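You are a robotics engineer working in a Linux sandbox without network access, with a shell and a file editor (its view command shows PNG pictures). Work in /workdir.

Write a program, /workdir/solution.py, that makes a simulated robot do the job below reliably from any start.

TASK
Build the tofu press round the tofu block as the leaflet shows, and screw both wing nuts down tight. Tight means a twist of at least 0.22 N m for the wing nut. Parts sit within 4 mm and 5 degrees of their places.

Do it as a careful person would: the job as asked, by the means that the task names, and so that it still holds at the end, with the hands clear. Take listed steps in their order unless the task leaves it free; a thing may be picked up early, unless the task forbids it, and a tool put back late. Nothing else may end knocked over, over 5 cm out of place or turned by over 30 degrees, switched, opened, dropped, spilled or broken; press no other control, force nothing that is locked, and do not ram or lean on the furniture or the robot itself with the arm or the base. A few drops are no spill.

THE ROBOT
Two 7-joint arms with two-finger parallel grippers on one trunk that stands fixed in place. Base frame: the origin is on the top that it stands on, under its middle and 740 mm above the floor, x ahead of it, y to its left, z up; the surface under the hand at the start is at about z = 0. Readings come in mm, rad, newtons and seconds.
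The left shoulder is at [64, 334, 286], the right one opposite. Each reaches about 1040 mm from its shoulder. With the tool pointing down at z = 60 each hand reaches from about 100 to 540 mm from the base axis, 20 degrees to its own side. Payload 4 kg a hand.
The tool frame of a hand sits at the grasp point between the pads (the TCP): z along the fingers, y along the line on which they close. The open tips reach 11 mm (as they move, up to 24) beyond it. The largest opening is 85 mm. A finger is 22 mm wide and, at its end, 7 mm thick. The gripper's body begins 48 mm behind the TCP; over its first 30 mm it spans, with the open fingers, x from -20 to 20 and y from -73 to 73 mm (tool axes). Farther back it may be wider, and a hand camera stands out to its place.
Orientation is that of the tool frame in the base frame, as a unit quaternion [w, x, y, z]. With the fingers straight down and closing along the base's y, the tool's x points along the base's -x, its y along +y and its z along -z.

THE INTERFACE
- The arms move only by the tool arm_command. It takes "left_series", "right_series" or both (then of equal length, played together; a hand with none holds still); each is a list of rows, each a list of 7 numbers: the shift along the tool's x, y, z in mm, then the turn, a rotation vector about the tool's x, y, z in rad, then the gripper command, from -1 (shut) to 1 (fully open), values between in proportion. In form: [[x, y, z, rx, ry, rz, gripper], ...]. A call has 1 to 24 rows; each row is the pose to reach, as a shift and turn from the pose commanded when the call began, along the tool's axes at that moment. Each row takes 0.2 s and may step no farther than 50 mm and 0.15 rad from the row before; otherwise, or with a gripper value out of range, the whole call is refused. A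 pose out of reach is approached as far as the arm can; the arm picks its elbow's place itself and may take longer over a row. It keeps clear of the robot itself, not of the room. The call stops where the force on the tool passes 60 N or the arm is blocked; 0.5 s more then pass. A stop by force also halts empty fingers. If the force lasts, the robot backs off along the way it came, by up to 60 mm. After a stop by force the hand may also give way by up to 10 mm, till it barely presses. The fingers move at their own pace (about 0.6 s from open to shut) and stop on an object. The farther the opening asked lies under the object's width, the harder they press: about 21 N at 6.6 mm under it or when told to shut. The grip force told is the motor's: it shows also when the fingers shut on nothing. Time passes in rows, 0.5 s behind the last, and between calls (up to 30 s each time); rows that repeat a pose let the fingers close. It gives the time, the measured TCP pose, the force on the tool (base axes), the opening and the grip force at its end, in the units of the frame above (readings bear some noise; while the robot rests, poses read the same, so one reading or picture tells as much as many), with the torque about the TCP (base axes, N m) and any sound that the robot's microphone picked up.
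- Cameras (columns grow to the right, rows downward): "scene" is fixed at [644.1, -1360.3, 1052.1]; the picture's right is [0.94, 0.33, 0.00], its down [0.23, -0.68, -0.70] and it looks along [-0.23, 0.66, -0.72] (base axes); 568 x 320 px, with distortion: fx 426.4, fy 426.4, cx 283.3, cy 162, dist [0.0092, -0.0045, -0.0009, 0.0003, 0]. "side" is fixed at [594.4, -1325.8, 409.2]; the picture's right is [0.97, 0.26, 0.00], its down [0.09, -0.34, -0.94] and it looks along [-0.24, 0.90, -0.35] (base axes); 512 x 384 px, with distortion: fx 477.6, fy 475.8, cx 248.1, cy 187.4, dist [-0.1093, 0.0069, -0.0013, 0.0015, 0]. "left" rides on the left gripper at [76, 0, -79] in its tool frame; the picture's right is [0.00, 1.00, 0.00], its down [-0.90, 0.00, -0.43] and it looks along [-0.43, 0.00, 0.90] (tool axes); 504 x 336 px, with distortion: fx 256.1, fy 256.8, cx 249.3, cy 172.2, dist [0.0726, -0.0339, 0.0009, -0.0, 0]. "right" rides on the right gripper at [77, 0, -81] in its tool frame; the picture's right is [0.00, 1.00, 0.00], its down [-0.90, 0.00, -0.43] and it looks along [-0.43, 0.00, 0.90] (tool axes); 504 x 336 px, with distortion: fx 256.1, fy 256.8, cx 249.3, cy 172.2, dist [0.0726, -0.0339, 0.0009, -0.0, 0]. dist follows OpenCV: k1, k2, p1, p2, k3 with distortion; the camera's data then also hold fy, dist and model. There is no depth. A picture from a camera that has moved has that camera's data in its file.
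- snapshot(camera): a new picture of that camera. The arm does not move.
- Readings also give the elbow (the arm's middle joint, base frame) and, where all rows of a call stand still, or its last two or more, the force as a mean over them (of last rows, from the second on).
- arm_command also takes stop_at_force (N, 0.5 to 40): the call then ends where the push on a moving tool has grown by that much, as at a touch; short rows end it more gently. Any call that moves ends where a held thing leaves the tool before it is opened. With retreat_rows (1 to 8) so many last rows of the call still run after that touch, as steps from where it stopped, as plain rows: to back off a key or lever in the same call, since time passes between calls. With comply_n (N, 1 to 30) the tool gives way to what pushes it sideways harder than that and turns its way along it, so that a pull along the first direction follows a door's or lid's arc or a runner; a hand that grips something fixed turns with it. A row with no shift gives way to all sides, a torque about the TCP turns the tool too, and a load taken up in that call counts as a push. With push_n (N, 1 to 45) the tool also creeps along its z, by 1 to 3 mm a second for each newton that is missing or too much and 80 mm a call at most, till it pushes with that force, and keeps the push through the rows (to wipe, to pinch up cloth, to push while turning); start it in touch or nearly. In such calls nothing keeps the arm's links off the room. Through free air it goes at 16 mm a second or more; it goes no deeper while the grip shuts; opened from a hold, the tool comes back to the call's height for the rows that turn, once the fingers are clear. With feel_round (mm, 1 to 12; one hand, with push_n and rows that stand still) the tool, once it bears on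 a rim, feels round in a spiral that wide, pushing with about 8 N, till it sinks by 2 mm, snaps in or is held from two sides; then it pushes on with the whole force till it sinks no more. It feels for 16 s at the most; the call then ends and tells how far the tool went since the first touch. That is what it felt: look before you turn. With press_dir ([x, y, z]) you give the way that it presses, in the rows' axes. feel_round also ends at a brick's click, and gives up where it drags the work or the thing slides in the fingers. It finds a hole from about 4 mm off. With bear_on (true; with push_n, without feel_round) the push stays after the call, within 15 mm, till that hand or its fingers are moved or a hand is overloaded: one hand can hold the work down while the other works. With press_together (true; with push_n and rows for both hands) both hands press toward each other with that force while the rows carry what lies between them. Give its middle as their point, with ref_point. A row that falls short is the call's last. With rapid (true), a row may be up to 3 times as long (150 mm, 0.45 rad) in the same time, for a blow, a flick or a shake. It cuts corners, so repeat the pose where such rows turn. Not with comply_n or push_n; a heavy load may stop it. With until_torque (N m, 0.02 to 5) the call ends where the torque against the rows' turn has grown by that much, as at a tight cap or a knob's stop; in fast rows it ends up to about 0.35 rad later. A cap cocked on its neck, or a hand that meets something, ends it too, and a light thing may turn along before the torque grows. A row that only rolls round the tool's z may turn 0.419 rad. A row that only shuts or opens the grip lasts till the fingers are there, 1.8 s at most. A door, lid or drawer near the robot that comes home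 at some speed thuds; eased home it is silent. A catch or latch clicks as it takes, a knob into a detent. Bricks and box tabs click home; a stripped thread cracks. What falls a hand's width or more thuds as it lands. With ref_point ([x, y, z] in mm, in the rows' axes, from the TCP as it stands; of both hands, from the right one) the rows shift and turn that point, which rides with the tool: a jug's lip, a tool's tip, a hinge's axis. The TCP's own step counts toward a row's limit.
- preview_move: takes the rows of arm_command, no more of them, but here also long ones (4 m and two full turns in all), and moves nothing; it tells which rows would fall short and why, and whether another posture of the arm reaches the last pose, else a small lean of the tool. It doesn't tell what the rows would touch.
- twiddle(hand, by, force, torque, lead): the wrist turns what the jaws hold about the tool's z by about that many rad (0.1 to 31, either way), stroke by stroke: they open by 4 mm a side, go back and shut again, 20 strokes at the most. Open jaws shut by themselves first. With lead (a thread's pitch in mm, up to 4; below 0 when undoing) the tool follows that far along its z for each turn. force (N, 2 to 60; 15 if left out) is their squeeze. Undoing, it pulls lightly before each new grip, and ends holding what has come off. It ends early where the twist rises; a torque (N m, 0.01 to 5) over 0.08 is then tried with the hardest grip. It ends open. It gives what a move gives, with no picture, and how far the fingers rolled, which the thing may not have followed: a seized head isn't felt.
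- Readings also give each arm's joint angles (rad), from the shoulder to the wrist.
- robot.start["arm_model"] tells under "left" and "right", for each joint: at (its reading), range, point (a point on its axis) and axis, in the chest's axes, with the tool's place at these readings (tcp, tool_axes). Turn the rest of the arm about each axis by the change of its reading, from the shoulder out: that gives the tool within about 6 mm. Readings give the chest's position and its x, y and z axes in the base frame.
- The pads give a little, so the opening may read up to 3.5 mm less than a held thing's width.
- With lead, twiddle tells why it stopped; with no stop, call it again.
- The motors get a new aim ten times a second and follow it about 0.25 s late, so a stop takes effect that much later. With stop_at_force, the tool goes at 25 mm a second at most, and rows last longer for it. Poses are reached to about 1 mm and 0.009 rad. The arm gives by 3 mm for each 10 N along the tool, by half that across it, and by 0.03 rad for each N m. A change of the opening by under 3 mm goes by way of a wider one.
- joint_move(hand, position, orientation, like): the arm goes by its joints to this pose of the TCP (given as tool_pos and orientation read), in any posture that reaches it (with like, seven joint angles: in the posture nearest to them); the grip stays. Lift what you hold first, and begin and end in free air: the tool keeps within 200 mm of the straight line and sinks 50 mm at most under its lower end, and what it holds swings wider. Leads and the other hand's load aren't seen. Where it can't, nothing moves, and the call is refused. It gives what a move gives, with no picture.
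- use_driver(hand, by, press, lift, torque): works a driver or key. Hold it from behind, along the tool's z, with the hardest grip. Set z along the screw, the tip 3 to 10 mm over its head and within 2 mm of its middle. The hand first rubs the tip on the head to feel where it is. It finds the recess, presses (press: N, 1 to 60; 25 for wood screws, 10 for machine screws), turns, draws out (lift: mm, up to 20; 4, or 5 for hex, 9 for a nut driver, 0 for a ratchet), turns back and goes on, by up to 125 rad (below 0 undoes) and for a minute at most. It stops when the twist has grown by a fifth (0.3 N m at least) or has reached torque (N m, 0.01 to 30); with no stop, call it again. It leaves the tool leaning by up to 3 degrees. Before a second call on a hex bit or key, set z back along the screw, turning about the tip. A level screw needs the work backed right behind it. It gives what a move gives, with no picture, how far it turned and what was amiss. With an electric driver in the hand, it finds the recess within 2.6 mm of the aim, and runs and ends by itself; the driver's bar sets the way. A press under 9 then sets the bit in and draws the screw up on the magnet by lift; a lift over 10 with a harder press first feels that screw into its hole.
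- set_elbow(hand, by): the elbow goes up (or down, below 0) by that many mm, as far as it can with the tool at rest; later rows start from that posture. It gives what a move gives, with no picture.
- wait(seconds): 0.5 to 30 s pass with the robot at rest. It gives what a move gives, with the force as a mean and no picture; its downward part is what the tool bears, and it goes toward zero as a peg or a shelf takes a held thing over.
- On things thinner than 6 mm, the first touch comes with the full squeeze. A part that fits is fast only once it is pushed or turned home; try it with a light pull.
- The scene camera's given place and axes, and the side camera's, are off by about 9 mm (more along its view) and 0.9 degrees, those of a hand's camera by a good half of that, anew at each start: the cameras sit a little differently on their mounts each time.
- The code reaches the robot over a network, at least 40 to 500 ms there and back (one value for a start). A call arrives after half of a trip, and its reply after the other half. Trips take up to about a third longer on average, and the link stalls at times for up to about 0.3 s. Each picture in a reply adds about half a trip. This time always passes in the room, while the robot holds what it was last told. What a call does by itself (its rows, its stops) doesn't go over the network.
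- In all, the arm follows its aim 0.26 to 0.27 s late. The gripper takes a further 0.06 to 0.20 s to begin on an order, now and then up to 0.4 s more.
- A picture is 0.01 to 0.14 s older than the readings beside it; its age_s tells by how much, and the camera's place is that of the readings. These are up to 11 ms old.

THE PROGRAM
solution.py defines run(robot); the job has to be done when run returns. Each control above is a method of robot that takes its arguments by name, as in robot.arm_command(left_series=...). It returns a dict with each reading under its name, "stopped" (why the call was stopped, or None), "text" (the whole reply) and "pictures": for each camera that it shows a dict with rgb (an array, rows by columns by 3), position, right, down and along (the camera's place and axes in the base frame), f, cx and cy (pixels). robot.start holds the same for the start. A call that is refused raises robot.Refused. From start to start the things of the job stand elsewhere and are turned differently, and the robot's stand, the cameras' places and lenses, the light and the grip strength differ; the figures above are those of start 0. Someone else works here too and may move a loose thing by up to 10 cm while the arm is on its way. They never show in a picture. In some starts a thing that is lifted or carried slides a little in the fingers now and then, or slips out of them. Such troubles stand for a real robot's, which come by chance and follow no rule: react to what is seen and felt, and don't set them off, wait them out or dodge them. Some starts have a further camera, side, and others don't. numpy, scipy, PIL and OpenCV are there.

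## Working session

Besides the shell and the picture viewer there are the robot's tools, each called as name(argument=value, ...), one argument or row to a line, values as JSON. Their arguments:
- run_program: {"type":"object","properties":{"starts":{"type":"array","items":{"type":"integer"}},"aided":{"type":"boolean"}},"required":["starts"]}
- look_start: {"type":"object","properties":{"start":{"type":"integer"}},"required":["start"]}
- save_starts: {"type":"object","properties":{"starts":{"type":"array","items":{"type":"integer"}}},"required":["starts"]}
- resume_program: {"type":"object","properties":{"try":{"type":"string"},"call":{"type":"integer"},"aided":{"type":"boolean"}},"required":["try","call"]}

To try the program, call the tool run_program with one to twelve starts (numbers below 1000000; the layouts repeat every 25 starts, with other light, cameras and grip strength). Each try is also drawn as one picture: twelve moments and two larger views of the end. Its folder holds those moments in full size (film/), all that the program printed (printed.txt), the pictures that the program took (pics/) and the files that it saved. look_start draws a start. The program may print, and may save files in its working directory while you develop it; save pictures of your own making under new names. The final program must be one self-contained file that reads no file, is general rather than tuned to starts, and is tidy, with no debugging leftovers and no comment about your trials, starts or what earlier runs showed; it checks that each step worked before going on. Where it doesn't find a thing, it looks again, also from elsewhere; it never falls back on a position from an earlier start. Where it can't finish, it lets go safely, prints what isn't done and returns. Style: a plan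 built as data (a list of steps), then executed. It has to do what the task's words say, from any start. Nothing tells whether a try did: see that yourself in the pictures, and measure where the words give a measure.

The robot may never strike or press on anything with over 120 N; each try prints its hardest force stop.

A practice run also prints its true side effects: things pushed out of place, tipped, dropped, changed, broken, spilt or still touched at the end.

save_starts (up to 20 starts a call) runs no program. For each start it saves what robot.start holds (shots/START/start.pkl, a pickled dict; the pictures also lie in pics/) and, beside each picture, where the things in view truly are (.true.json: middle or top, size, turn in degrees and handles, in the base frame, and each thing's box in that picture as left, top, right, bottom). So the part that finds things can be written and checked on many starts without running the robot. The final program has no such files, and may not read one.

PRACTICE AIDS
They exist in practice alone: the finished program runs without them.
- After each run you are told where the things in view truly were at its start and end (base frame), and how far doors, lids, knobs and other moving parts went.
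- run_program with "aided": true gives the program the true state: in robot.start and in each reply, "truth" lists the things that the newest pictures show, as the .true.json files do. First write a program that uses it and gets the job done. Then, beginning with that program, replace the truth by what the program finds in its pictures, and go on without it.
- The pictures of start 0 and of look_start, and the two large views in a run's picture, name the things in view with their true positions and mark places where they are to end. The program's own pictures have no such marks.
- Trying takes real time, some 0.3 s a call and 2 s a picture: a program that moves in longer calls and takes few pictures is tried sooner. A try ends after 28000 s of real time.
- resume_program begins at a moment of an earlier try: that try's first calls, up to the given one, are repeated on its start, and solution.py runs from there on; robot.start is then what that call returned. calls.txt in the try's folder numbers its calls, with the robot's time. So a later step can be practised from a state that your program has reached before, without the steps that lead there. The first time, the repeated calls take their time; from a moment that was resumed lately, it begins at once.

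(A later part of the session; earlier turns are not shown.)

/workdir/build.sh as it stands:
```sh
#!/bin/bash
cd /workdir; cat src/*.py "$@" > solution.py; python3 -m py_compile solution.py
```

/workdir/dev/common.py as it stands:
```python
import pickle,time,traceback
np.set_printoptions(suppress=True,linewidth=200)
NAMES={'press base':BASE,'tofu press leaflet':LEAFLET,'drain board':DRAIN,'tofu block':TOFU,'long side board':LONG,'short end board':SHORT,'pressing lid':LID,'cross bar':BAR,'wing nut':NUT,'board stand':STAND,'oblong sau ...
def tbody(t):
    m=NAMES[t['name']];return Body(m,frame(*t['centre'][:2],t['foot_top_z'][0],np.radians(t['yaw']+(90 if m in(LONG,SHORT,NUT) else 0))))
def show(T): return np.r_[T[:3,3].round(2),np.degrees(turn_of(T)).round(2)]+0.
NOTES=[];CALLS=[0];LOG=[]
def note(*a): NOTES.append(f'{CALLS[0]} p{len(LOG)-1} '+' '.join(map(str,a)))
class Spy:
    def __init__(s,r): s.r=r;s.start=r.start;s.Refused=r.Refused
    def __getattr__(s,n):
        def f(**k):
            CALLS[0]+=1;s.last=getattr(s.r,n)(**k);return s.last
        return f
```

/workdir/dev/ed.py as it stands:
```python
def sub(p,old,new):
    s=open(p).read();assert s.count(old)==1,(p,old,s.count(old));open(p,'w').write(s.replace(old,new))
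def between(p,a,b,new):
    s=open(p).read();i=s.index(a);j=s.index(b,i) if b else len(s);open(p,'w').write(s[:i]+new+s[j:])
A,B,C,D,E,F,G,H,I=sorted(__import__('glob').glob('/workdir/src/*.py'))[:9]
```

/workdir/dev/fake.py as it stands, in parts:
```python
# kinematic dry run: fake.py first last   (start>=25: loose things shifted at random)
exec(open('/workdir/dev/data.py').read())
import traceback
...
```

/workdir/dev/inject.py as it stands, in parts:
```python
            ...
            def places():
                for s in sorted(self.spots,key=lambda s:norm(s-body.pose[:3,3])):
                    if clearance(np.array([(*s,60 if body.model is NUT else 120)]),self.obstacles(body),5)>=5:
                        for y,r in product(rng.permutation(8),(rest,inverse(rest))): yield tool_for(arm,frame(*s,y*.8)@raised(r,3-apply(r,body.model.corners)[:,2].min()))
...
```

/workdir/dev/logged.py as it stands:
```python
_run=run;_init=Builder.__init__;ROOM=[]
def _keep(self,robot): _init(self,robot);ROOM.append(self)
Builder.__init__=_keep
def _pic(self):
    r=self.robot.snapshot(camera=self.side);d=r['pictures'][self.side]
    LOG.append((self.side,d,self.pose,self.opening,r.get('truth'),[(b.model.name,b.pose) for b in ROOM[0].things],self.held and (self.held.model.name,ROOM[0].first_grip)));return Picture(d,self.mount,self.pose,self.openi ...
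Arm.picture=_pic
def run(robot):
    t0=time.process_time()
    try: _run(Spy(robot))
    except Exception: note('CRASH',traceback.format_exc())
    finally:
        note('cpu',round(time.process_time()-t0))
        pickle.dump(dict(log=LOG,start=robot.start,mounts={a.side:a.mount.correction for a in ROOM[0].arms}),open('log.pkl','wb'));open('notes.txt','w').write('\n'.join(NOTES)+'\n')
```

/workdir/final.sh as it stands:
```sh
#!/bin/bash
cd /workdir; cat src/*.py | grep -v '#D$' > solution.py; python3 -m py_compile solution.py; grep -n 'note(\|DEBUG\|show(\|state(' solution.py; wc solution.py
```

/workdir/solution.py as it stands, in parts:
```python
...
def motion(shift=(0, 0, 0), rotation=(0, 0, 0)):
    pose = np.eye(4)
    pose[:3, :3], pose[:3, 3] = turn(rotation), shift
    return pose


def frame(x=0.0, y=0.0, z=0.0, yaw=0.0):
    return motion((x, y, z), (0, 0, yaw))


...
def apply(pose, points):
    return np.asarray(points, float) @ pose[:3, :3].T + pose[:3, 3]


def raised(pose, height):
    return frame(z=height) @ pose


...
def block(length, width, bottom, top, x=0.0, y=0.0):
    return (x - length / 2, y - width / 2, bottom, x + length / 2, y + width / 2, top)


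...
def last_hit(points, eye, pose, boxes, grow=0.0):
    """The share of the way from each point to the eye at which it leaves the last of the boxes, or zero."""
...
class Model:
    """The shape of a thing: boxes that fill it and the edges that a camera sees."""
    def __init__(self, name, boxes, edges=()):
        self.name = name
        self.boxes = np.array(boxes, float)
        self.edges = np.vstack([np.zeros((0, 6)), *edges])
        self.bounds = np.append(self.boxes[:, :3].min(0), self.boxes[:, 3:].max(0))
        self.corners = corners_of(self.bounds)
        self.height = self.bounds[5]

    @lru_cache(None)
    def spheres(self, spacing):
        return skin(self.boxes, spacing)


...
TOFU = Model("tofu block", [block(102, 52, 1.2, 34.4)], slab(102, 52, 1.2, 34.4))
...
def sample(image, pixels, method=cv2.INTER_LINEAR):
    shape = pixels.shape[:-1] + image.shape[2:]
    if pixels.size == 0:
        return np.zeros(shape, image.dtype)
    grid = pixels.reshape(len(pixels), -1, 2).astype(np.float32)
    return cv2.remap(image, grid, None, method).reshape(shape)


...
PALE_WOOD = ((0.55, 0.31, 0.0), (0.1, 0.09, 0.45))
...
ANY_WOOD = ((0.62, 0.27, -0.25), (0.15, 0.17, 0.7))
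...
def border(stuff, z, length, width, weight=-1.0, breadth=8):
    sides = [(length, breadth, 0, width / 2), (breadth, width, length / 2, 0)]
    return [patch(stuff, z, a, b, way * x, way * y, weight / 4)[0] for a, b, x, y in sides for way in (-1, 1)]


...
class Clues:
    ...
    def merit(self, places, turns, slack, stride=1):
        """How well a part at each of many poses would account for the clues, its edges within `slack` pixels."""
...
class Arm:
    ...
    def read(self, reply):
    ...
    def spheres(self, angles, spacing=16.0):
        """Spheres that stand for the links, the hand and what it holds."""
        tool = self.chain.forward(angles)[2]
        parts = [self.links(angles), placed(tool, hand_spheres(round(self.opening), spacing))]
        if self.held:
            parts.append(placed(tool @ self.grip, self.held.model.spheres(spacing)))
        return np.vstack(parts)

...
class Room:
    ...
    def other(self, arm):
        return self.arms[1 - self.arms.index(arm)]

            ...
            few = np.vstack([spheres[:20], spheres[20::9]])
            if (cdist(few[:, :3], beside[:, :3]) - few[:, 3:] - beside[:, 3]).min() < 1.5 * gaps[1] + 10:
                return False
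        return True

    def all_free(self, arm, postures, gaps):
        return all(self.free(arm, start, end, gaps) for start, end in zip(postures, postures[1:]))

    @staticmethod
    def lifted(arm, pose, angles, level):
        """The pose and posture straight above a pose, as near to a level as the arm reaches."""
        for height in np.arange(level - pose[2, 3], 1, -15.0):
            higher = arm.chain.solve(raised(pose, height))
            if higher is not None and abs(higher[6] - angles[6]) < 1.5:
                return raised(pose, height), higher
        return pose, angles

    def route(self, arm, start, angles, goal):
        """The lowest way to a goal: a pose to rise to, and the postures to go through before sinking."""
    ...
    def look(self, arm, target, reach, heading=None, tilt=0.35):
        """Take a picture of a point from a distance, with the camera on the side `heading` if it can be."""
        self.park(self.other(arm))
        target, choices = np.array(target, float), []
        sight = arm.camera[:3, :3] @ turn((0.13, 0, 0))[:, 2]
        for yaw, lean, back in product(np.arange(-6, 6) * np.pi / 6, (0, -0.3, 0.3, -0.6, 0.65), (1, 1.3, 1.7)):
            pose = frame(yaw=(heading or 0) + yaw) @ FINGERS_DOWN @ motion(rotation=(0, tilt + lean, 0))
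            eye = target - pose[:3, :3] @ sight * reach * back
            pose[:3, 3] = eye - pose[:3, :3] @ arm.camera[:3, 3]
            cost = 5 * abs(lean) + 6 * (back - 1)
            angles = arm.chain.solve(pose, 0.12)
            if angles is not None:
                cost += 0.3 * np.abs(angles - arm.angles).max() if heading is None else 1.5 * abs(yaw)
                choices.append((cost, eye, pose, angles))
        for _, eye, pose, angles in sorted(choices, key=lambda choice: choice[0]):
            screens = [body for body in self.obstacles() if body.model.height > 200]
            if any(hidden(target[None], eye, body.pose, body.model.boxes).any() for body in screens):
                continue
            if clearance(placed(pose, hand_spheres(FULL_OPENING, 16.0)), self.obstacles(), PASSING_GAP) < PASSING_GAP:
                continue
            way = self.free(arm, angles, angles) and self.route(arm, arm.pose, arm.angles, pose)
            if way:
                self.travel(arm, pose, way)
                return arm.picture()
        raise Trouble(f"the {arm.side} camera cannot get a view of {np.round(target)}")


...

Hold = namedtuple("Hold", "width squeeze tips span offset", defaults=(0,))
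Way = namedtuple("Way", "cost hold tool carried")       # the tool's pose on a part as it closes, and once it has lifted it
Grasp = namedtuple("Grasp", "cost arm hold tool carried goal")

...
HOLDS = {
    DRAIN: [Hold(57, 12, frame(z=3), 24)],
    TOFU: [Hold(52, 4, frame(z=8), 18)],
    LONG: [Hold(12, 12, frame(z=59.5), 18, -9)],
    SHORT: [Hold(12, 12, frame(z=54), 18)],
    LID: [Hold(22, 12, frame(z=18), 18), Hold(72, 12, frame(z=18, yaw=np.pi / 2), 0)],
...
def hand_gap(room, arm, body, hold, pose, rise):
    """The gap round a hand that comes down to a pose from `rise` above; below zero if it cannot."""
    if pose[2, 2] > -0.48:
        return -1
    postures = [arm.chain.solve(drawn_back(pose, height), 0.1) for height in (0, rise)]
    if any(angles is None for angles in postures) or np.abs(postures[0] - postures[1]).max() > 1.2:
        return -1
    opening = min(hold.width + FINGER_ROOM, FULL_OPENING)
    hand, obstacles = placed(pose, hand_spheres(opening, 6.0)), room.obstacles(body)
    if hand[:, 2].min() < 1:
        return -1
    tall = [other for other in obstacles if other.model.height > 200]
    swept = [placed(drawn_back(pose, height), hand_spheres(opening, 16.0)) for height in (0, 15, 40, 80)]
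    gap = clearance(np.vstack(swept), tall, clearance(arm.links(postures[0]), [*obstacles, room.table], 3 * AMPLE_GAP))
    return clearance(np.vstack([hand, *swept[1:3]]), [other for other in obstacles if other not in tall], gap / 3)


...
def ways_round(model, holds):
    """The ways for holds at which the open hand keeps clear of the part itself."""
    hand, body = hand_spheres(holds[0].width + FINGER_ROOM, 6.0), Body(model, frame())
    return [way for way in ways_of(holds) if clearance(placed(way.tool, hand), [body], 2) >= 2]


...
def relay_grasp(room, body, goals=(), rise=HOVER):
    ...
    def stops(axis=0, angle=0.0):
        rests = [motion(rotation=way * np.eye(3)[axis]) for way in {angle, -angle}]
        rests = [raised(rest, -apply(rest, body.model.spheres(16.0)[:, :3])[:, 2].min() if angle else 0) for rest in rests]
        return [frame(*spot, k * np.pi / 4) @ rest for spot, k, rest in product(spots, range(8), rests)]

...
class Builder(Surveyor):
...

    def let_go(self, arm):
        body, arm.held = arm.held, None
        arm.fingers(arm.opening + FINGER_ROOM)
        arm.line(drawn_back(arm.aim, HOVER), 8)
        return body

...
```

```bash
cd /workdir && ./final.sh; awk 'length>120{print FILENAME":"FNR": "length}' solution.py; (python3 -m pyflakes solution.py; python3 -m pycodestyle --max-line-length=120 solution.py) 2>&1 | head; python3 - <<'EOF'
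import ast,collections
src=open('/workdir/solution.py').read();t=ast.parse(src)
loads=collections.Counter(n.id for n in ast.walk(t) if isinstance(n,ast.Name) and isinstance(n.ctx,ast.Load))
attrs=collections.Counter(n.attr for n in ast.walk(t) if isinstance(n,ast.Attribute) and isinstance(n.ctx,ast.Load))
for n in ast.walk(t):
    if isinstance(n,(ast.FunctionDef,ast.ClassDef)) and not loads[n.name] and not attrs[n.name] and not n.name.startswith('__'): print('unused def',n.name)
    if isinstance(n,ast.Attribute) and isinstance(n.ctx,ast.Store) and not attrs[n.attr]: print('unused attr',n.attr)
    if isinstance(n,ast.FunctionDef):
        L={x.id for x in ast.walk(n) if isinstance(x,ast.Name) and isinstance(x.ctx,ast.Load)}
        S={x.id for x in ast.walk(n) if isinstance(x,ast.Name) and isinstance(x.ctx,ast.Store)}|{a.arg for a in n.args.args}
        if S-L-{'_'}: print(n.name,S-L-{'_'})
for n in t.body:
    if isinstance(n,ast.Assign):
        for x in ast.walk(n):
            if isinstance(x,ast.Name) and isinstance(x.ctx,ast.Store) and not loads[x.id]: print('unused',x.id)
    if isinstance(n,(ast.Import,ast.ImportFrom)):
        for a in n.names:
            if not loads[a.asname or a.name]: print('unused import',a.name)
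EOF
awk 'length>120' solution.py
```

```text
 1896 12136 97791 solution.py
solution.py:280: 126
solution.py:427: 122
solution.py:589: 127
solution.py:607: 128
solution.py:752: 126
solution.py:755: 121
solution.py:786: 121
solution.py:803: 123
solution.py:1167: 123
solution.py:1227: 122
solution.py:1267: 122
solution.py:1288: 123
solution.py:1657: 121
solution.py:1661: 124
python3.13: No module named pyflakes
python3.13: No module named pycodestyle
candidates {'score'}
lower_in {'seat'}
unused def run
let_go {'self'}
TRUNK = Model("trunk", [block(96, 96, 0, 110), (-110, -40, 60, 60, 40, 125), block(50, 50, 0, 450), block(50, 50, 450, 1400)])
        ahead, behind = (sum(sample(self.light, centres + way * step + k * side, cv2.INTER_CUBIC) for k in (-1, 0, 1)) / 3
    axes = [np.linspace(middle - size / 2, middle + size / 2, int(size / 2) + 2) for middle, size in ((x, length), (y, width))]
    LID: patch(DARK_WOOD, 36, 62, 14, weight=0.5) + border(PALE_WOOD, 10, 96, 46, 0.6, 4) + border(ANY_WOOD, 10, 135, 90, -0.9),
        self.gaps = np.array([cv2.distanceTransform(np.uint8(blank | (abs(angle) > 0.3)), cv2.DIST_L2, 3) for angle in askew])
        """For points of a part at many poses: their pixels, the row and column of each, and whether they are in view."""
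    tops = [1e5 * last_hit(feet, (0, 0, 1e5), body.pose, body.model.boxes) for body in others if body.model.height < 200]
        return np.hstack([np.mean([clue.merit(places[b], turns[b], slack, stride) for clue in clues], 0) for b in batches])
Way = namedtuple("Way", "cost hold tool carried")       # the tool's pose on a part as it closes, and once it has lifted it
    """The plainest grasp with room to take a part to one of the goals, or the first that is plain `enough`; else None."""
            ways += ways_round(model, [Hold(width, 3 if model is TOFU else 20, face @ frame(z=-depth), 6 * (length // 20))
        rests = [raised(rest, -apply(rest, body.model.spheres(16.0)[:, :3])[:, 2].min() if angle else 0) for rest in rests]
            if over and body.model in HOLDS and body.model is not model and not body.lost and body not in self.base.load:
        """Take a part to its seat, by way of the table if need be, let it go and see that it sits there. Gives the part."""
```

```bash
cd /workdir && cat > /tmp/e.py <<'EOF'
import sys;sys.path.insert(0,'/workdir/dev')
from ed import *
sub(A,'''TRUNK = Model("trunk", [block(96, 96, 0, 110), (-110, -40, 60, 60, 40, 125), block(50, 50, 0, 450), block(50, 50, 450, 1400)])''',
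'''TRUNK = Model(
    "trunk", [block(96, 96, 0, 110), (-110, -40, 60, 60, 40, 125), block(50, 50, 0, 450), block(50, 50, 450, 1400)])''')
sub(B,'''        ahead, behind = (sum(sample(self.light, centres + way * step + k * side, cv2.INTER_CUBIC) for k in (-1, 0, 1)) / 3
                         for way in (1, -1))
''','''        ahead, behind = (sum(sample(self.light, points + k * side, cv2.INTER_CUBIC) for k in (-1, 0, 1)) / 3
                         for points in (centres + step, centres - step))
''')
sub(C,'''    axes = [np.linspace(middle - size / 2, middle + size / 2, int(size / 2) + 2) for middle, size in ((x, length), (y, width))]
''','''    axes = [middle + size * np.linspace(-0.5, 0.5, int(size / 2) + 2) for middle, size in ((x, length), (y, width))]
''')
sub(C,''' + border(PALE_WOOD, 10, 96, 46, 0.6, 4) + border(ANY_WOOD, 10, 135, 90, -0.9),''',''' + border(PALE_WOOD, 10, 96, 46, 0.6, 4)
    + border(ANY_WOOD, 10, 135, 90, -0.9),''')
sub(C,'''        self.gaps = np.array([cv2.distanceTransform(np.uint8(blank | (abs(angle) > 0.3)), cv2.DIST_L2, 3) for angle in askew])
''','''        self.gaps = np.array([cv2.distanceTransform(np.uint8(blank | (abs(angle) > 0.3)), cv2.DIST_L2, 3)
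                              for angle in askew])
''')
sub(C,'their pixels, the row and column of each, and whether they are in view.','their pixels, their rows and columns, and whether they show.')
sub(C,'''    tops = [1e5 * last_hit(feet, (0, 0, 1e5), body.pose, body.model.boxes) for body in others if body.model.height < 200]
''','''    tops = [1e5 * last_hit(feet, (0, 0, 1e5), body.pose, body.model.boxes) for body in others if not body.model.tall]
''')
sub(A,'''        self.height = self.bounds[5]
''','''        self.height = self.bounds[5]
        self.tall = self.height > 200
''')
sub(E,'if body.model.height > 200]','if body.model.tall]')
sub(F,'if other.model.height > 200]','if other.model.tall]')
sub(C,'''        return np.hstack([np.mean([clue.merit(places[b], turns[b], slack, stride) for clue in clues], 0) for b in batches])
''','''        return np.hstack([np.mean([clue.merit(places[batch], turns[batch], slack, stride) for clue in clues], 0)
                          for batch in batches])
''')
sub(F,'''Hold = namedtuple("Hold", "width squeeze tips span offset", defaults=(0,))
Way = namedtuple("Way", "cost hold tool carried")       # the tool's pose on a part as it closes, and once it has lifted it
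''','''# `tool` is the tool's pose on a part as the fingers close, `carried` its pose once the part is lifted.
Hold = namedtuple("Hold", "width squeeze tips span offset", defaults=(0,))
Way = namedtuple("Way", "cost hold tool carried")
''')
sub(F,'''"""The plainest grasp with room to take a part to one of the goals, or the first that is plain `enough`; else None."""''','''"""The plainest grasp with room to take a part to a goal, or the first that is plain `enough`; else None."""''')
sub(F,'''            ways += ways_round(model, [Hold(width, 3 if model is TOFU else 20, face @ frame(z=-depth), 6 * (length // 20))
                                       for depth in np.minimum(height - (1.5, 4, 6.5), (28, 20, 13))])
''','''            squeeze, depths = 3 if model is TOFU else 20, np.minimum(height - (1.5, 4, 6.5), (28, 20, 13))
            ways += ways_round(model, [Hold(width, squeeze, face @ frame(z=-z), 6 * (length // 20)) for z in depths])
''')
sub(F,'''        rests = [motion(rotation=way * np.eye(3)[axis]) for way in {angle, -angle}]
        rests = [raised(rest, -apply(rest, body.model.spheres(16.0)[:, :3])[:, 2].min() if angle else 0) for rest in rests]
''','''        points = body.model.spheres(16.0)[:, :3]
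        rests = [motion(rotation=way * np.eye(3)[axis]) for way in {angle, -angle}]
        rests = [raised(rest, -apply(rest, points)[:, 2].min() if angle else 0) for rest in rests]
''')
sub(H,'''            if over and body.model in HOLDS and body.model is not model and not body.lost and body not in self.base.load:
''','''            loose = body.model in HOLDS and not body.lost and body not in self.base.load
            if over and loose and body.model is not model:
''')
sub(H,'"""Take a part to its seat, by way of the table if need be, let it go and see that it sits there. Gives the part."""','"""Take a part to its seat, by way of the table if need be, and see that it sits there. Gives the part."""')
sub(H,'''    def let_go(self, arm):
''','''    @staticmethod
    def let_go(arm):
''')
EOF
python3 /tmp/e.py; ./final.sh; awk 'length>120' solution.py; ./build.sh dev/common.py dev/logged.py; time OMP_NUM_THREADS=1 python3 dev/fake.py 0 4 | tail -8 | cut -c1-200; cp -r src dev/src_v6
```

```text
 1905 12140 97949 solution.py
0 ok r0 r7 r0 r0 r15 r15 l15 l22 r7 l0 13s 
1 ok r7 r7 r0 r0 r15 r15 l0 l22 r7 l0 9s 
2 ok r7 r7 r0 r0 r15 r37 l0 l0 l0 r0 11s 
3 ok r7 r7 r0 r0 r15 r15 r15 l15 r0 l22 12s 
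real	0m25.247s
user	0m44.342s
sys	0m0.599s
```

run_program(
  starts=[500,501,504,505,506,507,511,514,515,516,518,519],
)

```text
start 500: the program ran to its end; ended at 1266 s after 517 calls; force stops 0; side effects: none; picture: runs/028_start500/film.png
truly, at the start (base frame, mm): drain board middle [204.0, -39.0, 8.0], turned 50.0 degrees; tofu block middle [688.0, -701.0, 18.0], turned -149.0 degrees; long side board middle [517.0, -470.0, 43.0], turned 34.0 degrees; long side board middle [557.0, -443.0, 43.0], turned 34.0 degrees; short end board middle [438.0, -524.0, 40.0], turned 34.0 degrees; short end board middle [478.0, -497.0, 40.0], turned 34.0 degrees; pressing lid middle [234.0, -399.0, 20.0], turned -134.0 degrees; cross bar middle [239.0, -148.0, 8.0], turned 49.0 degrees; wing nut middle [247.0, -495.0, 11.0], turned -133.0 degrees; wing nut middle [132.0, -150.0, 11.0], turned -13.0 degrees; tofu press leaflet middle [465.0, 0.0, 133.0], turned -45.0 degrees; board stand middle [498.0, -483.0, 8.0], turned -56.0 degrees; oblong saucer middle [619.0, -604.0, 5.0], turned 45.0 degrees; press base middle [368.0, -269.0, 71.0], turned -45.0 degrees
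truly, at the end (base frame, mm): drain board middle [367.0, -269.0, 30.0], turned -45.0 degrees; tofu block middle [367.0, -269.0, 56.0], turned -45.0 degrees; long side board middle [342.0, -294.0, 53.0], turned 45.0 degrees; long side board middle [393.0, -244.0, 53.0], turned 45.0 degrees; short end board middle [324.0, -226.0, 56.0], turned 135.0 degrees; short end board middle [410.0, -313.0, 56.0], turned -45.0 degrees; pressing lid middle [367.0, -269.0, 94.0], turned -45.0 degrees; cross bar middle [367.0, -269.0, 122.0], turned -45.0 degrees; wing nut middle [437.0, -339.0, 140.0], turned -132.0 degrees; wing nut middle [298.0, -199.0, 140.0], turned -74.0 degrees
The press is built and both wing nuts are tight.

start 501: the program ran to its end; ended at 1242 s after 514 calls; force stops 0; side effects: none; picture: runs/028_start501/film.png
truly, at the start (base frame, mm): drain board middle [276.0, 12.0, 8.0], turned -154.0 degrees; tofu block middle [630.0, -668.0, 18.0], turned 43.0 degrees; long side board middle [582.0, -382.0, 43.0], turned 48.0 degrees; long side board middle [614.0, -346.0, 43.0], turned 48.0 degrees; short end board middle [517.0, -453.0, 40.0], turned 48.0 degrees; short end board middle [550.0, -417.0, 40.0], turned 48.0 degrees; pressing lid middle [232.0, -302.0, 20.0], turned 48.0 degrees; cross bar middle [273.0, -129.0, 8.0], turned 50.0 degrees; wing nut middle [285.0, -406.0, 11.0], turned -89.0 degrees; wing nut middle [174.0, -262.0, 11.0], turned -119.0 degrees; board stand middle [566.0, -399.0, 8.0], turned -42.0 degrees; tofu press leaflet middle [656.0, -128.0, 133.0], turned -50.0 degrees; press base middle [403.0, -233.0, 71.0], turned -45.0 degrees; oblong saucer middle [528.0, -675.0, 5.0], turned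 80.0 degrees
truly, at the end (base frame, mm): drain board middle [404.0, -234.0, 30.0], turned 135.0 degrees; tofu block middle [404.0, -234.0, 56.0], turned 135.0 degrees; long side board middle [378.0, -259.0, 53.0], turned 45.0 degrees; long side board middle [429.0, -209.0, 53.0], turned 45.0 degrees; short end board middle [360.0, -191.0, 56.0], turned 135.0 degrees; short end board middle [447.0, -277.0, 56.0], turned -45.0 degrees; pressing lid middle [403.0, -234.0, 94.0], turned 135.0 degrees; cross bar middle [404.0, -234.0, 122.0], turned -45.0 degrees; wing nut middle [473.0, -304.0, 140.0], turned -161.0 degrees; wing nut middle [334.0, -163.0, 140.0], turned -163.0 degrees
The press is built and both wing nuts are tight.

start 504: the program ran to its end; ended at 1050 s after 479 calls; force stops 0; side effects: none; picture: runs/028_start504/film.png
truly, at the start (base frame, mm): drain board middle [399.0, 252.0, 8.0], turned 120.0 degrees; tofu block middle [544.0, -383.0, 18.0], turned 67.0 degrees; long side board middle [342.0, -337.0, 43.0], turned -1.0 degrees; long side board middle [390.0, -338.0, 43.0], turned -1.0 degrees; short end board middle [246.0, -335.0, 40.0], turned -1.0 degrees; short end board middle [294.0, -336.0, 40.0], turned -1.0 degrees; pressing lid middle [248.0, -124.0, 20.0], turned -89.0 degrees; cross bar middle [296.0, 114.0, 8.0], turned 2.0 degrees; wing nut middle [120.0, 9.0, 11.0], turned -170.0 degrees; wing nut middle [171.0, -293.0, 11.0], turned 131.0 degrees; tofu press leaflet middle [584.0, -25.0, 133.0], turned -91.0 degrees; oblong saucer middle [310.0, -515.0, 5.0], turned 0.0 degrees; press base middle [370.0, -100.0, 71.0], turned -90.0 degrees; board stand middle [318.0, -336.0, 8.0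], turned -91.0 degrees
truly, at the end (base frame, mm): drain board middle [371.0, -100.0, 30.0], turned 90.0 degrees; tofu block middle [371.0, -100.0, 56.0], turned 90.0 degrees; long side board middle [335.0, -100.0, 53.0], turned 0.0 degrees; long side board middle [407.0, -100.0, 53.0], turned 0.0 degrees; short end board middle [371.0, -39.0, 56.0], turned 90.0 degrees; short end board middle [371.0, -161.0, 56.0], turned 90.0 degrees; pressing lid middle [371.0, -101.0, 94.0], turned -90.0 degrees; cross bar middle [371.0, -99.0, 122.0], turned -90.0 degrees; wing nut middle [371.0, -1.0, 140.0], turned 155.0 degrees; wing nut middle [370.0, -199.0, 140.0], turned 62.0 degrees
The press is built and both wing nuts are tight.

start 505: the program ran to its end; ended at 1193 s after 493 calls; force stops 0; side effects: none; picture: runs/028_start505/film.png
truly, at the start (base frame, mm): drain board middle [349.0, 323.0, 8.0], turned 21.0 degrees; tofu block middle [280.0, -441.0, 22.0], turned -7.0 degrees; long side board middle [337.0, -242.0, 43.0], turned -4.0 degrees; long side board middle [385.0, -245.0, 43.0], turned -4.0 degrees; short end board middle [241.0, -236.0, 40.0], turned -4.0 degrees; short end board middle [289.0, -239.0, 40.0], turned -4.0 degrees; pressing lid middle [246.0, -17.0, 20.0], turned -93.0 degrees; cross bar middle [118.0, 85.0, 8.0], turned 179.0 degrees; wing nut middle [128.0, -78.0, 11.0], turned 153.0 degrees; wing nut middle [489.0, -28.0, 11.0], turned 112.0 degrees; press base middle [370.0, 0.0, 71.0], turned -90.0 degrees; tofu press leaflet middle [632.0, -27.0, 133.0], turned -86.0 degrees; board stand middle [313.0, -240.0, 8.0], turned -94.0 degrees; oblong saucer middle [280.0, -441.0, 5.0], turned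 -4.0 degrees
truly, at the end (base frame, mm): drain board middle [370.0, 0.0, 30.0], turned -90.0 degrees; tofu block middle [370.0, 0.0, 56.0], turned 90.0 degrees; long side board middle [334.0, 0.0, 53.0], turned 0.0 degrees; long side board middle [406.0, -1.0, 53.0], turned 0.0 degrees; short end board middle [370.0, 61.0, 56.0], turned 90.0 degrees; short end board middle [369.0, -61.0, 56.0], turned -90.0 degrees; pressing lid middle [370.0, 0.0, 94.0], turned -90.0 degrees; cross bar middle [370.0, 0.0, 122.0], turned 90.0 degrees; wing nut middle [371.0, 99.0, 140.0], turned 92.0 degrees; wing nut middle [370.0, -99.0, 140.0], turned -55.0 degrees
slot the second short board over them: the short end board has been moved
The press is built and both wing nuts are tight.

start 506: the program ran to its end; ended at 1069 s after 477 calls; force stops 0; side effects: none; picture: runs/028_start506/film.png
truly, at the start (base frame, mm): drain board middle [425.0, 310.0, 8.0], turned -147.0 degrees; tofu block middle [427.0, -437.0, 22.0], turned 19.0 degrees; long side board middle [335.0, -245.0, 43.0], turned -4.0 degrees; long side board middle [382.0, -248.0, 43.0], turned -4.0 degrees; short end board middle [239.0, -238.0, 40.0], turned -4.0 degrees; short end board middle [287.0, -241.0, 40.0], turned -4.0 degrees; pressing lid middle [233.0, -65.0, 20.0], turned 89.0 degrees; cross bar middle [348.0, 192.0, 8.0], turned -7.0 degrees; wing nut middle [107.0, 11.0, 11.0], turned -21.0 degrees; wing nut middle [78.0, 65.0, 11.0], turned -164.0 degrees; press base middle [370.0, 0.0, 71.0], turned -90.0 degrees; tofu press leaflet middle [633.0, -106.0, 133.0], turned -93.0 degrees; board stand middle [311.0, -243.0, 8.0], turned -94.0 degrees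; oblong saucer middle [427.0, -437.0, 5.0], turned 22.0 degrees
truly, at the end (base frame, mm): drain board middle [370.0, 0.0, 30.0], turned 90.0 degrees; tofu block middle [370.0, -1.0, 56.0], turned 90.0 degrees; long side board middle [334.0, 0.0, 53.0], turned 0.0 degrees; long side board middle [406.0, 0.0, 53.0], turned 0.0 degrees; short end board middle [370.0, 61.0, 56.0], turned -90.0 degrees; short end board middle [370.0, -61.0, 56.0], turned -90.0 degrees; pressing lid middle [371.0, 0.0, 94.0], turned 90.0 degrees; cross bar middle [370.0, 0.0, 122.0], turned -90.0 degrees; wing nut middle [370.0, -99.0, 140.0], turned 90.0 degrees; wing nut middle [371.0, 99.0, 140.0], turned 179.0 degrees
The press is built and both wing nuts are tight.

start 507: the program ran to its end; ended at 1080 s after 483 calls; force stops 0; side effects: none; picture: runs/028_start507/film.png
truly, at the start (base frame, mm): drain board middle [126.0, -66.0, 8.0], turned -173.0 degrees; tofu block middle [706.0, -523.0, 22.0], turned 44.0 degrees; long side board middle [608.0, -382.0, 43.0], turned 45.0 degrees; long side board middle [642.0, -348.0, 43.0], turned 45.0 degrees; short end board middle [540.0, -450.0, 40.0], turned 45.0 degrees; short end board middle [574.0, -416.0, 40.0], turned 45.0 degrees; pressing lid middle [383.0, -572.0, 20.0], turned 119.0 degrees; cross bar middle [253.0, -130.0, 8.0], turned 45.0 degrees; wing nut middle [242.0, 7.0, 11.0], turned 122.0 degrees; wing nut middle [293.0, -386.0, 11.0], turned 92.0 degrees; tofu press leaflet middle [624.0, -45.0, 133.0], turned -52.0 degrees; press base middle [438.0, -198.0, 71.0], turned -45.0 degrees; board stand middle [591.0, -399.0, 8.0], turned -45.0 degrees; oblong saucer middle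 [706.0, -523.0, 5.0], turned 47.0 degrees
truly, at the end (base frame, mm): drain board middle [439.0, -197.0, 30.0], turned 135.0 degrees; tofu block middle [440.0, -198.0, 56.0], turned 135.0 degrees; long side board middle [414.0, -223.0, 53.0], turned 45.0 degrees; long side board middle [465.0, -172.0, 53.0], turned 45.0 degrees; short end board middle [397.0, -154.0, 56.0], turned 135.0 degrees; short end board middle [483.0, -241.0, 56.0], turned 135.0 degrees; pressing lid middle [440.0, -198.0, 94.0], turned 135.0 degrees; cross bar middle [439.0, -198.0, 122.0], turned -45.0 degrees; wing nut middle [369.0, -128.0, 140.0], turned 78.0 degrees; wing nut middle [509.0, -268.0, 140.0], turned 48.0 degrees
The press is built and both wing nuts are tight.

start 511: the program ran to its end; ended at 1031 s after 477 calls; force stops 0; side effects: none; picture: runs/028_start511/film.png
truly, at the start (base frame, mm): drain board middle [172.0, -20.0, 8.0], turned 131.0 degrees; tofu block middle [791.0, -457.0, 18.0], turned 139.0 degrees; long side board middle [576.0, -406.0, 43.0], turned 42.0 degrees; long side board middle [612.0, -374.0, 43.0], turned 42.0 degrees; short end board middle [505.0, -471.0, 40.0], turned 42.0 degrees; short end board middle [541.0, -438.0, 40.0], turned 42.0 degrees; pressing lid middle [283.0, -433.0, 20.0], turned -49.0 degrees; cross bar middle [290.0, -111.0, 8.0], turned 37.0 degrees; wing nut middle [162.0, -311.0, 11.0], turned -72.0 degrees; wing nut middle [284.0, -318.0, 11.0], turned -149.0 degrees; tofu press leaflet middle [656.0, -170.0, 133.0], turned -38.0 degrees; board stand middle [558.0, -422.0, 8.0], turned -48.0 degrees; oblong saucer middle [654.0, -569.0, 5.0], turned 45.0 degrees; press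 base middle [403.0, -233.0, 71.0], turned -45.0 degrees
truly, at the end (base frame, mm): drain board middle [402.0, -233.0, 30.0], turned 135.0 degrees; tofu block middle [403.0, -233.0, 56.0], turned 135.0 degrees; long side board middle [428.0, -208.0, 53.0], turned 44.0 degrees; long side board middle [376.0, -258.0, 53.0], turned 44.0 degrees; short end board middle [360.0, -189.0, 56.0], turned 134.0 degrees; short end board middle [444.0, -277.0, 56.0], turned -45.0 degrees; pressing lid middle [402.0, -233.0, 94.0], turned -46.0 degrees; cross bar middle [402.0, -232.0, 122.0], turned 135.0 degrees; wing nut middle [333.0, -163.0, 140.0], turned -163.0 degrees; wing nut middle [472.0, -304.0, 140.0], turned 137.0 degrees
The press is built and both wing nuts are tight.

start 514: the program ran to its end; ended at 1098 s after 509 calls; force stops 0; side effects: none; picture: runs/028_start514/film.png
truly, at the start (base frame, mm): drain board middle [188.0, -28.0, 8.0], turned -61.0 degrees; tofu block middle [365.0, -532.0, 18.0], turned -58.0 degrees; long side board middle [589.0, -396.0, 43.0], turned 42.0 degrees; long side board middle [625.0, -364.0, 43.0], turned 42.0 degrees; short end board middle [517.0, -459.0, 40.0], turned 42.0 degrees; short end board middle [553.0, -428.0, 40.0], turned 42.0 degrees; pressing lid middle [391.0, -316.0, 20.0], turned -47.0 degrees; cross bar middle [151.0, -142.0, 8.0], turned -28.0 degrees; wing nut middle [285.0, -409.0, 11.0], turned 103.0 degrees; wing nut middle [328.0, -33.0, 11.0], turned -37.0 degrees; tofu press leaflet middle [547.0, 54.0, 133.0], turned -34.0 degrees; board stand middle [571.0, -412.0, 8.0], turned -48.0 degrees; press base middle [438.0, -198.0, 71.0], turned -45.0 degrees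; oblong saucer middle [690.0, -534.0, 5.0], turned 45.0 degrees
truly, at the end (base frame, mm): drain board middle [439.0, -198.0, 30.0], turned -45.0 degrees; tofu block middle [437.0, -197.0, 56.0], turned -45.0 degrees; long side board middle [413.0, -223.0, 53.0], turned 45.0 degrees; long side board middle [464.0, -172.0, 53.0], turned 45.0 degrees; short end board middle [395.0, -154.0, 56.0], turned 135.0 degrees; short end board middle [482.0, -241.0, 56.0], turned 135.0 degrees; pressing lid middle [438.0, -198.0, 94.0], turned -45.0 degrees; cross bar middle [438.0, -198.0, 122.0], turned -45.0 degrees; wing nut middle [508.0, -268.0, 140.0], turned 77.0 degrees; wing nut middle [369.0, -128.0, 140.0], turned -131.0 degrees
slide the cross bar over the rods: the cross bar has been moved
The press is built and both wing nuts are tight.

start 515: the program ran to its end; ended at 1309 s after 511 calls; force stops 0; side effects: none; picture: runs/028_start515/film.png
truly, at the start (base frame, mm): drain board middle [695.0, 160.0, 8.0], turned -38.0 degrees; tofu block middle [204.0, 79.0, 22.0], turned -90.0 degrees; long side board middle [408.0, -38.0, 43.0], turned -82.0 degrees; long side board middle [414.0, -85.0, 43.0], turned -82.0 degrees; short end board middle [396.0, 57.0, 40.0], turned -82.0 degrees; short end board middle [402.0, 10.0, 40.0], turned -82.0 degrees; pressing lid middle [534.0, 216.0, 20.0], turned -41.0 degrees; cross bar middle [838.0, 15.0, 8.0], turned -73.0 degrees; wing nut middle [841.0, 189.0, 11.0], turned 166.0 degrees; wing nut middle [598.0, 97.0, 11.0], turned -124.0 degrees; board stand middle [405.0, -14.0, 8.0], turned -172.0 degrees; tofu press leaflet middle [682.0, -254.0, 133.0], turned 178.0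 degrees; press base middle [650.0, -20.0, 71.0], turned 180.0 degrees; oblong saucer middle [204.0, 79.0, 5.0], turned -87.0 degrees
truly, at the end (base frame, mm): drain board middle [651.0, -20.0, 30.0], turned 0.0 degrees; tofu block middle [650.0, -19.0, 56.0], turned 180.0 degrees; long side board middle [650.0, 17.0, 53.0], turned -90.0 degrees; long side board middle [650.0, -55.0, 53.0], turned -90.0 degrees; short end board middle [711.0, -19.0, 56.0], turned 180.0 degrees; short end board middle [590.0, -19.0, 56.0], turned 0.0 degrees; pressing lid middle [651.0, -19.0, 94.0], turned 0.0 degrees; cross bar middle [651.0, -20.0, 122.0], turned 0.0 degrees; wing nut middle [749.0, -20.0, 140.0], turned 124.0 degrees; wing nut middle [551.0, -20.0, 140.0], turned -115.0 degrees
The press is built and both wing nuts are tight.

start 516: the program ran to its end; ended at 1225 s after 517 calls; force stops 0; side effects: none; picture: runs/028_start516/film.png
truly, at the start (base frame, mm): drain board middle [200.0, 125.0, 8.0], turned 149.0 degrees; tofu block middle [626.0, -504.0, 22.0], turned 46.0 degrees; long side board middle [526.0, -330.0, 43.0], turned 47.0 degrees; long side board middle [559.0, -295.0, 43.0], turned 47.0 degrees; short end board middle [461.0, -400.0, 40.0], turned 47.0 degrees; short end board middle [493.0, -365.0, 40.0], turned 47.0 degrees; pressing lid middle [258.0, -485.0, 20.0], turned 19.0 degrees; cross bar middle [208.0, -26.0, 8.0], turned 40.0 degrees; wing nut middle [181.0, -243.0, 11.0], turned 161.0 degrees; wing nut middle [187.0, -348.0, 11.0], turned -163.0 degrees; tofu press leaflet middle [567.0, -78.0, 133.0], turned -40.0 degrees; board stand middle [510.0, -347.0, 8.0], turned -43.0 degrees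; oblong saucer middle [626.0, -504.0, 5.0], turned 49.0 degrees; press base middle [332.0, -163.0, 71.0], turned -45.0 degrees
truly, at the end (base frame, mm): drain board middle [332.0, -163.0, 30.0], turned 135.0 degrees; tofu block middle [332.0, -162.0, 56.0], turned 135.0 degrees; long side board middle [306.0, -188.0, 53.0], turned 45.0 degrees; long side board middle [357.0, -137.0, 53.0], turned 45.0 degrees; short end board middle [288.0, -119.0, 56.0], turned 135.0 degrees; short end board middle [374.0, -206.0, 56.0], turned -45.0 degrees; pressing lid middle [331.0, -162.0, 94.0], turned -45.0 degrees; cross bar middle [332.0, -162.0, 122.0], turned -45.0 degrees; wing nut middle [402.0, -233.0, 140.0], turned 136.0 degrees; wing nut middle [262.0, -92.0, 140.0], turned 138.0 degrees
The press is built and both wing nuts are tight.

start 518: the program ran to its end; ended at 1183 s after 524 calls; force stops 0; side effects: none; picture: runs/028_start518/film.png
truly, at the start (base frame, mm): drain board middle [96.0, -69.0, 8.0], turned -32.0 degrees; tofu block middle [664.0, -610.0, 22.0], turned -115.0 degrees; long side board middle [564.0, -403.0, 43.0], turned 48.0 degrees; long side board middle [596.0, -367.0, 43.0], turned 48.0 degrees; short end board middle [499.0, -474.0, 40.0], turned 48.0 degrees; short end board middle [531.0, -438.0, 40.0], turned 48.0 degrees; pressing lid middle [175.0, -382.0, 20.0], turned -35.0 degrees; cross bar middle [256.0, -127.0, 8.0], turned 34.0 degrees; wing nut middle [344.0, -516.0, 11.0], turned 65.0 degrees; wing nut middle [542.0, -186.0, 11.0], turned 91.0 degrees; board stand middle [547.0, -421.0, 8.0], turned -42.0 degrees; tofu press leaflet middle [615.0, -56.0, 133.0], turned -47.0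 degrees; press base middle [403.0, -233.0, 71.0], turned -45.0 degrees; oblong saucer middle [651.0, -623.0, 5.0], turned 64.0 degrees
truly, at the end (base frame, mm): drain board middle [402.0, -234.0, 30.0], turned 135.0 degrees; tofu block middle [403.0, -233.0, 56.0], turned -45.0 degrees; long side board middle [377.0, -259.0, 53.0], turned 45.0 degrees; long side board middle [428.0, -208.0, 53.0], turned 45.0 degrees; short end board middle [359.0, -190.0, 56.0], turned 135.0 degrees; short end board middle [445.0, -277.0, 56.0], turned 135.0 degrees; pressing lid middle [402.0, -234.0, 94.0], turned -45.0 degrees; cross bar middle [402.0, -233.0, 122.0], turned -45.0 degrees; wing nut middle [332.0, -163.0, 140.0], turned 106.0 degrees; wing nut middle [473.0, -303.0, 140.0], turned 20.0 degrees
The press is built and both wing nuts are tight.

start 519: the program ran to its end; ended at 1192 s after 499 calls; force stops 0; side effects: none; picture: runs/028_start519/film.png
truly, at the start (base frame, mm): drain board middle [339.0, 214.0, 8.0], turned 160.0 degrees; tofu block middle [339.0, -512.0, 18.0], turned 160.0 degrees; long side board middle [385.0, -240.0, 43.0], turned -1.0 degrees; long side board middle [433.0, -242.0, 43.0], turned -1.0 degrees; short end board middle [289.0, -238.0, 40.0], turned -1.0 degrees; short end board middle [337.0, -239.0, 40.0], turned -1.0 degrees; pressing lid middle [179.0, -137.0, 20.0], turned 34.0 degrees; cross bar middle [137.0, 141.0, 8.0], turned -167.0 degrees; wing nut middle [200.0, 250.0, 11.0], turned -114.0 degrees; wing nut middle [265.0, 11.0, 11.0], turned 36.0 degrees; tofu press leaflet middle [589.0, 38.0, 133.0], turned -91.0 degrees; board stand middle [361.0, -240.0, 8.0], turned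 -91.0 degrees; press base middle [370.0, 0.0, 71.0], turned -90.0 degrees; oblong saucer middle [310.0, -415.0, 5.0], turned 0.0 degrees
truly, at the end (base frame, mm): drain board middle [370.0, 0.0, 30.0], turned 90.0 degrees; tofu block middle [370.0, 0.0, 56.0], turned -91.0 degrees; long side board middle [405.0, -1.0, 53.0], turned 0.0 degrees; long side board middle [333.0, 0.0, 53.0], turned 0.0 degrees; short end board middle [369.0, 60.0, 56.0], turned -90.0 degrees; short end board middle [369.0, -62.0, 56.0], turned 90.0 degrees; pressing lid middle [370.0, 0.0, 94.0], turned 90.0 degrees; cross bar middle [370.0, 0.0, 122.0], turned 90.0 degrees; wing nut middle [370.0, 99.0, 140.0], turned -177.0 degrees; wing nut middle [369.0, -99.0, 140.0], turned -27.0 degrees
set the drain board on the dowels: the fingers did not close on the drain board
The press is built and both wing nuts are tight.
```

```bash
cd /workdir; python3 dev/sum.py 028 | cut -c1-260; for s in 505 514 519; do grep -B5 -A7 TROUBLE runs/028_start$s/notes.txt | cut -c1-170; echo; done
```

```text
028_start500 pecks 1 1 1 1 1 1 1 6 1 1 | none 0 | near 0.71@p55 slip 0.86@p30 follow 0.78@p25 set 0.89@p73 517 p75 cpu 53
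     386 p66   !! stopped in row 2 (right hand): the held thing left the tool; the commanded pose is now the measured one [] [-0.7 -0.3  0.5]
028_start501 pecks 1 1 1 1 3 1 1 1 1 1 | none 3 | near 0.79@p57 slip 0.83@p44 follow 0.78@p32 set 0.88@p27 514 p77 cpu 54
     203 p44  slip [-0.03 -0.93  3.16 -0.02  0.5  -0.09] 0.62 0.83 11.8
028_start504 pecks 1 1 1 1 1 1 1 1 1 1 | none 0 | near 0.78@p57 slip 0.85@p24 follow 0.77@p68 set 0.88@p19 479 p71 cpu 43
028_start505 pecks 1 1 1 1 2 0 1 1 1 1 1 | none 0 | near 0.46@p39 slip 0.86@p70 follow 0.7@p30 set 0.85@p73 493 p73 cpu 52
     183 p39 TROUBLE the short end board has been moved
028_start506 pecks 1 1 1 1 1 1 1 1 1 1 | none 0 | near 0.81@p39 slip 0.85@p48 follow 0.78@p30 set 0.84@p49 477 p71 cpu 44
028_start507 pecks 1 1 1 1 2 1 1 3 1 1 | none 0 | near 0.74@p39 slip 0.83@p18 follow 0.76@p42 set 0.84@p31 483 p71 cpu 47
028_start511 pecks 1 1 1 1 1 1 1 1 1 2 | none 0 | near 0.82@p65 slip 0.82@p18 follow 0.79@p42 set 0.91@p19 477 p71 cpu 46
028_start514 pecks 1 1 2 1 1 1 1 0 1 1 1 | none 0 | near 0.05@p57 slip 0.86@p50 follow 0.76@p50 set 0.91@p69 509 p79 cpu 50
     109 p26  slip [-1.09 -0.19 -2.81 -0.01  0.08 -0.03] 0.56 0.93 11.8
     260 p57 TROUBLE the cross bar has been moved
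028_start515 pecks 1 1 1 1 1 1 1 2 2 1 | none 0 | near 0.67@p49 slip 0.83@p40 follow 0.76@p34 set 0.89@p73 511 p75 cpu 50
028_start516 pecks 1 1 1 1 2 1 1 2 1 1 | none 0 | near 0.72@p33 slip 0.83@p54 follow 0.73@p73 set 0.88@p25 517 p75 cpu 51
028_start518 pecks 2 1 1 1 1 1 1 1 1 1 | none 0 | near 0.85@p54 slip 0.85@p27 follow 0.79@p77 set 0.89@p78 524 p80 cpu 55
     508 p79   !! stopped in row 2 (right hand): the held thing left the tool; the commanded pose is now the measured one [] [-0.8 -0.6 -1. ]
028_start519 pecks 0 1 1 1 1 2 1 1 1 1 1 | none 1 | near 0.94@p24 slip 0.86@p63 follow 0.8@p66 set 0.93@p58 499 p74 cpu 47
     34 p10 TROUBLE the fingers did not close on the drain board
     176 p39  slip [ 2.64  0.56  1.85  0.   -1.97  0.09] 0.72 0.95 12.1
174 p37 slot the second short board over them
178 p38   follow board stand [ 0.43 -0.39  0.01] 0.95
178 p38   recognise short end board False []
178 p38  grasp right 4.2 15 12
183 p39  near [-0.14  0.24 -0.27] 0.46
183 p39 TROUBLE the short end board has been moved
184 p39 slot the second short board over them
188 p40   follow board stand [0.22 0.04 0.07] 0.87
188 p40   recognise short end board False []
188 p40  grasp right 4.3 15 12
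193 p41  near [-0.25 -0.3  -0.26] 0.96
195 p41  shut 12.1 [-0.3  0.5  0. ]
204 p44  slip [-0.69 -0.22 -0.02  0.    0.15 -0.01] 0.94 0.94 12.1

239 p51 slide the cross bar over the rods
252 p55  mount left [ 7.06 -1.27 -6.88 -1.02  0.19 -0.01] [ 438.61 -198.11    0.      0.      0.    -45.04] 0.8805615323374273
255 p56   recognise cross bar [-0.63 -0.54  0.    0.    0.   -0.02] [(0.85, 1.0), (0.7, 0.39), (0.64, 0.39)]
255 p56  grasp left 2.1 0 30
260 p57  near [0. 0. 0.] 0.05
260 p57 TROUBLE the cross bar has been moved
261 p57 slide the cross bar over the rods
265 p58   recognise cross bar [  21.38  -76.83    0.      0.      0.   -153.05] [(0.63, 0.98), (0.45, 0.43)]
265 p58  grasp left 0.1 0 30
270 p59  near [0.25 0.08 0.02] 0.93
272 p59  shut 30.1 [ 0.5 -0.1  0.3]
280 p62  slip [-0.02 -0.29  0.18 -0.01  0.07 -0.11] 0.99 0.99 30.1
280 p62   follow press base [-0.35 -0.03 -0.09] 0.93

23 p8 set the drain board on the dowels
26 p9   recognise drain board [ 0.21  0.26  0.    0.    0.   -0.03] [(0.92, 1.0)]
26 p9  grasp right 1.9 7 57
31 p10  near [-0.18 -0.1   0.  ] 1.0
33 p10  shut 45.1 [ 0.5 -0.2  0.1]
34 p10 TROUBLE the fingers did not close on the drain board
35 p10 set the drain board on the dowels
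39 p11   recognise drain board [-74.32   7.17   0.     0.     0.     3.17] [(0.87, 1.0)]
39 p11  grasp right 1.9 7 57
44 p12  near [ 0.09 -0.28  0.03] 1.0
46 p12  shut 57.0 [0.3 0.2 1.2]
55 p15  slip [-0.06  0.05  0.23 -0.02  0.09 -0.07] 0.97 0.97 57.0
55 p15   follow press base [-0.31  0.28 -0.05] 1.0
```

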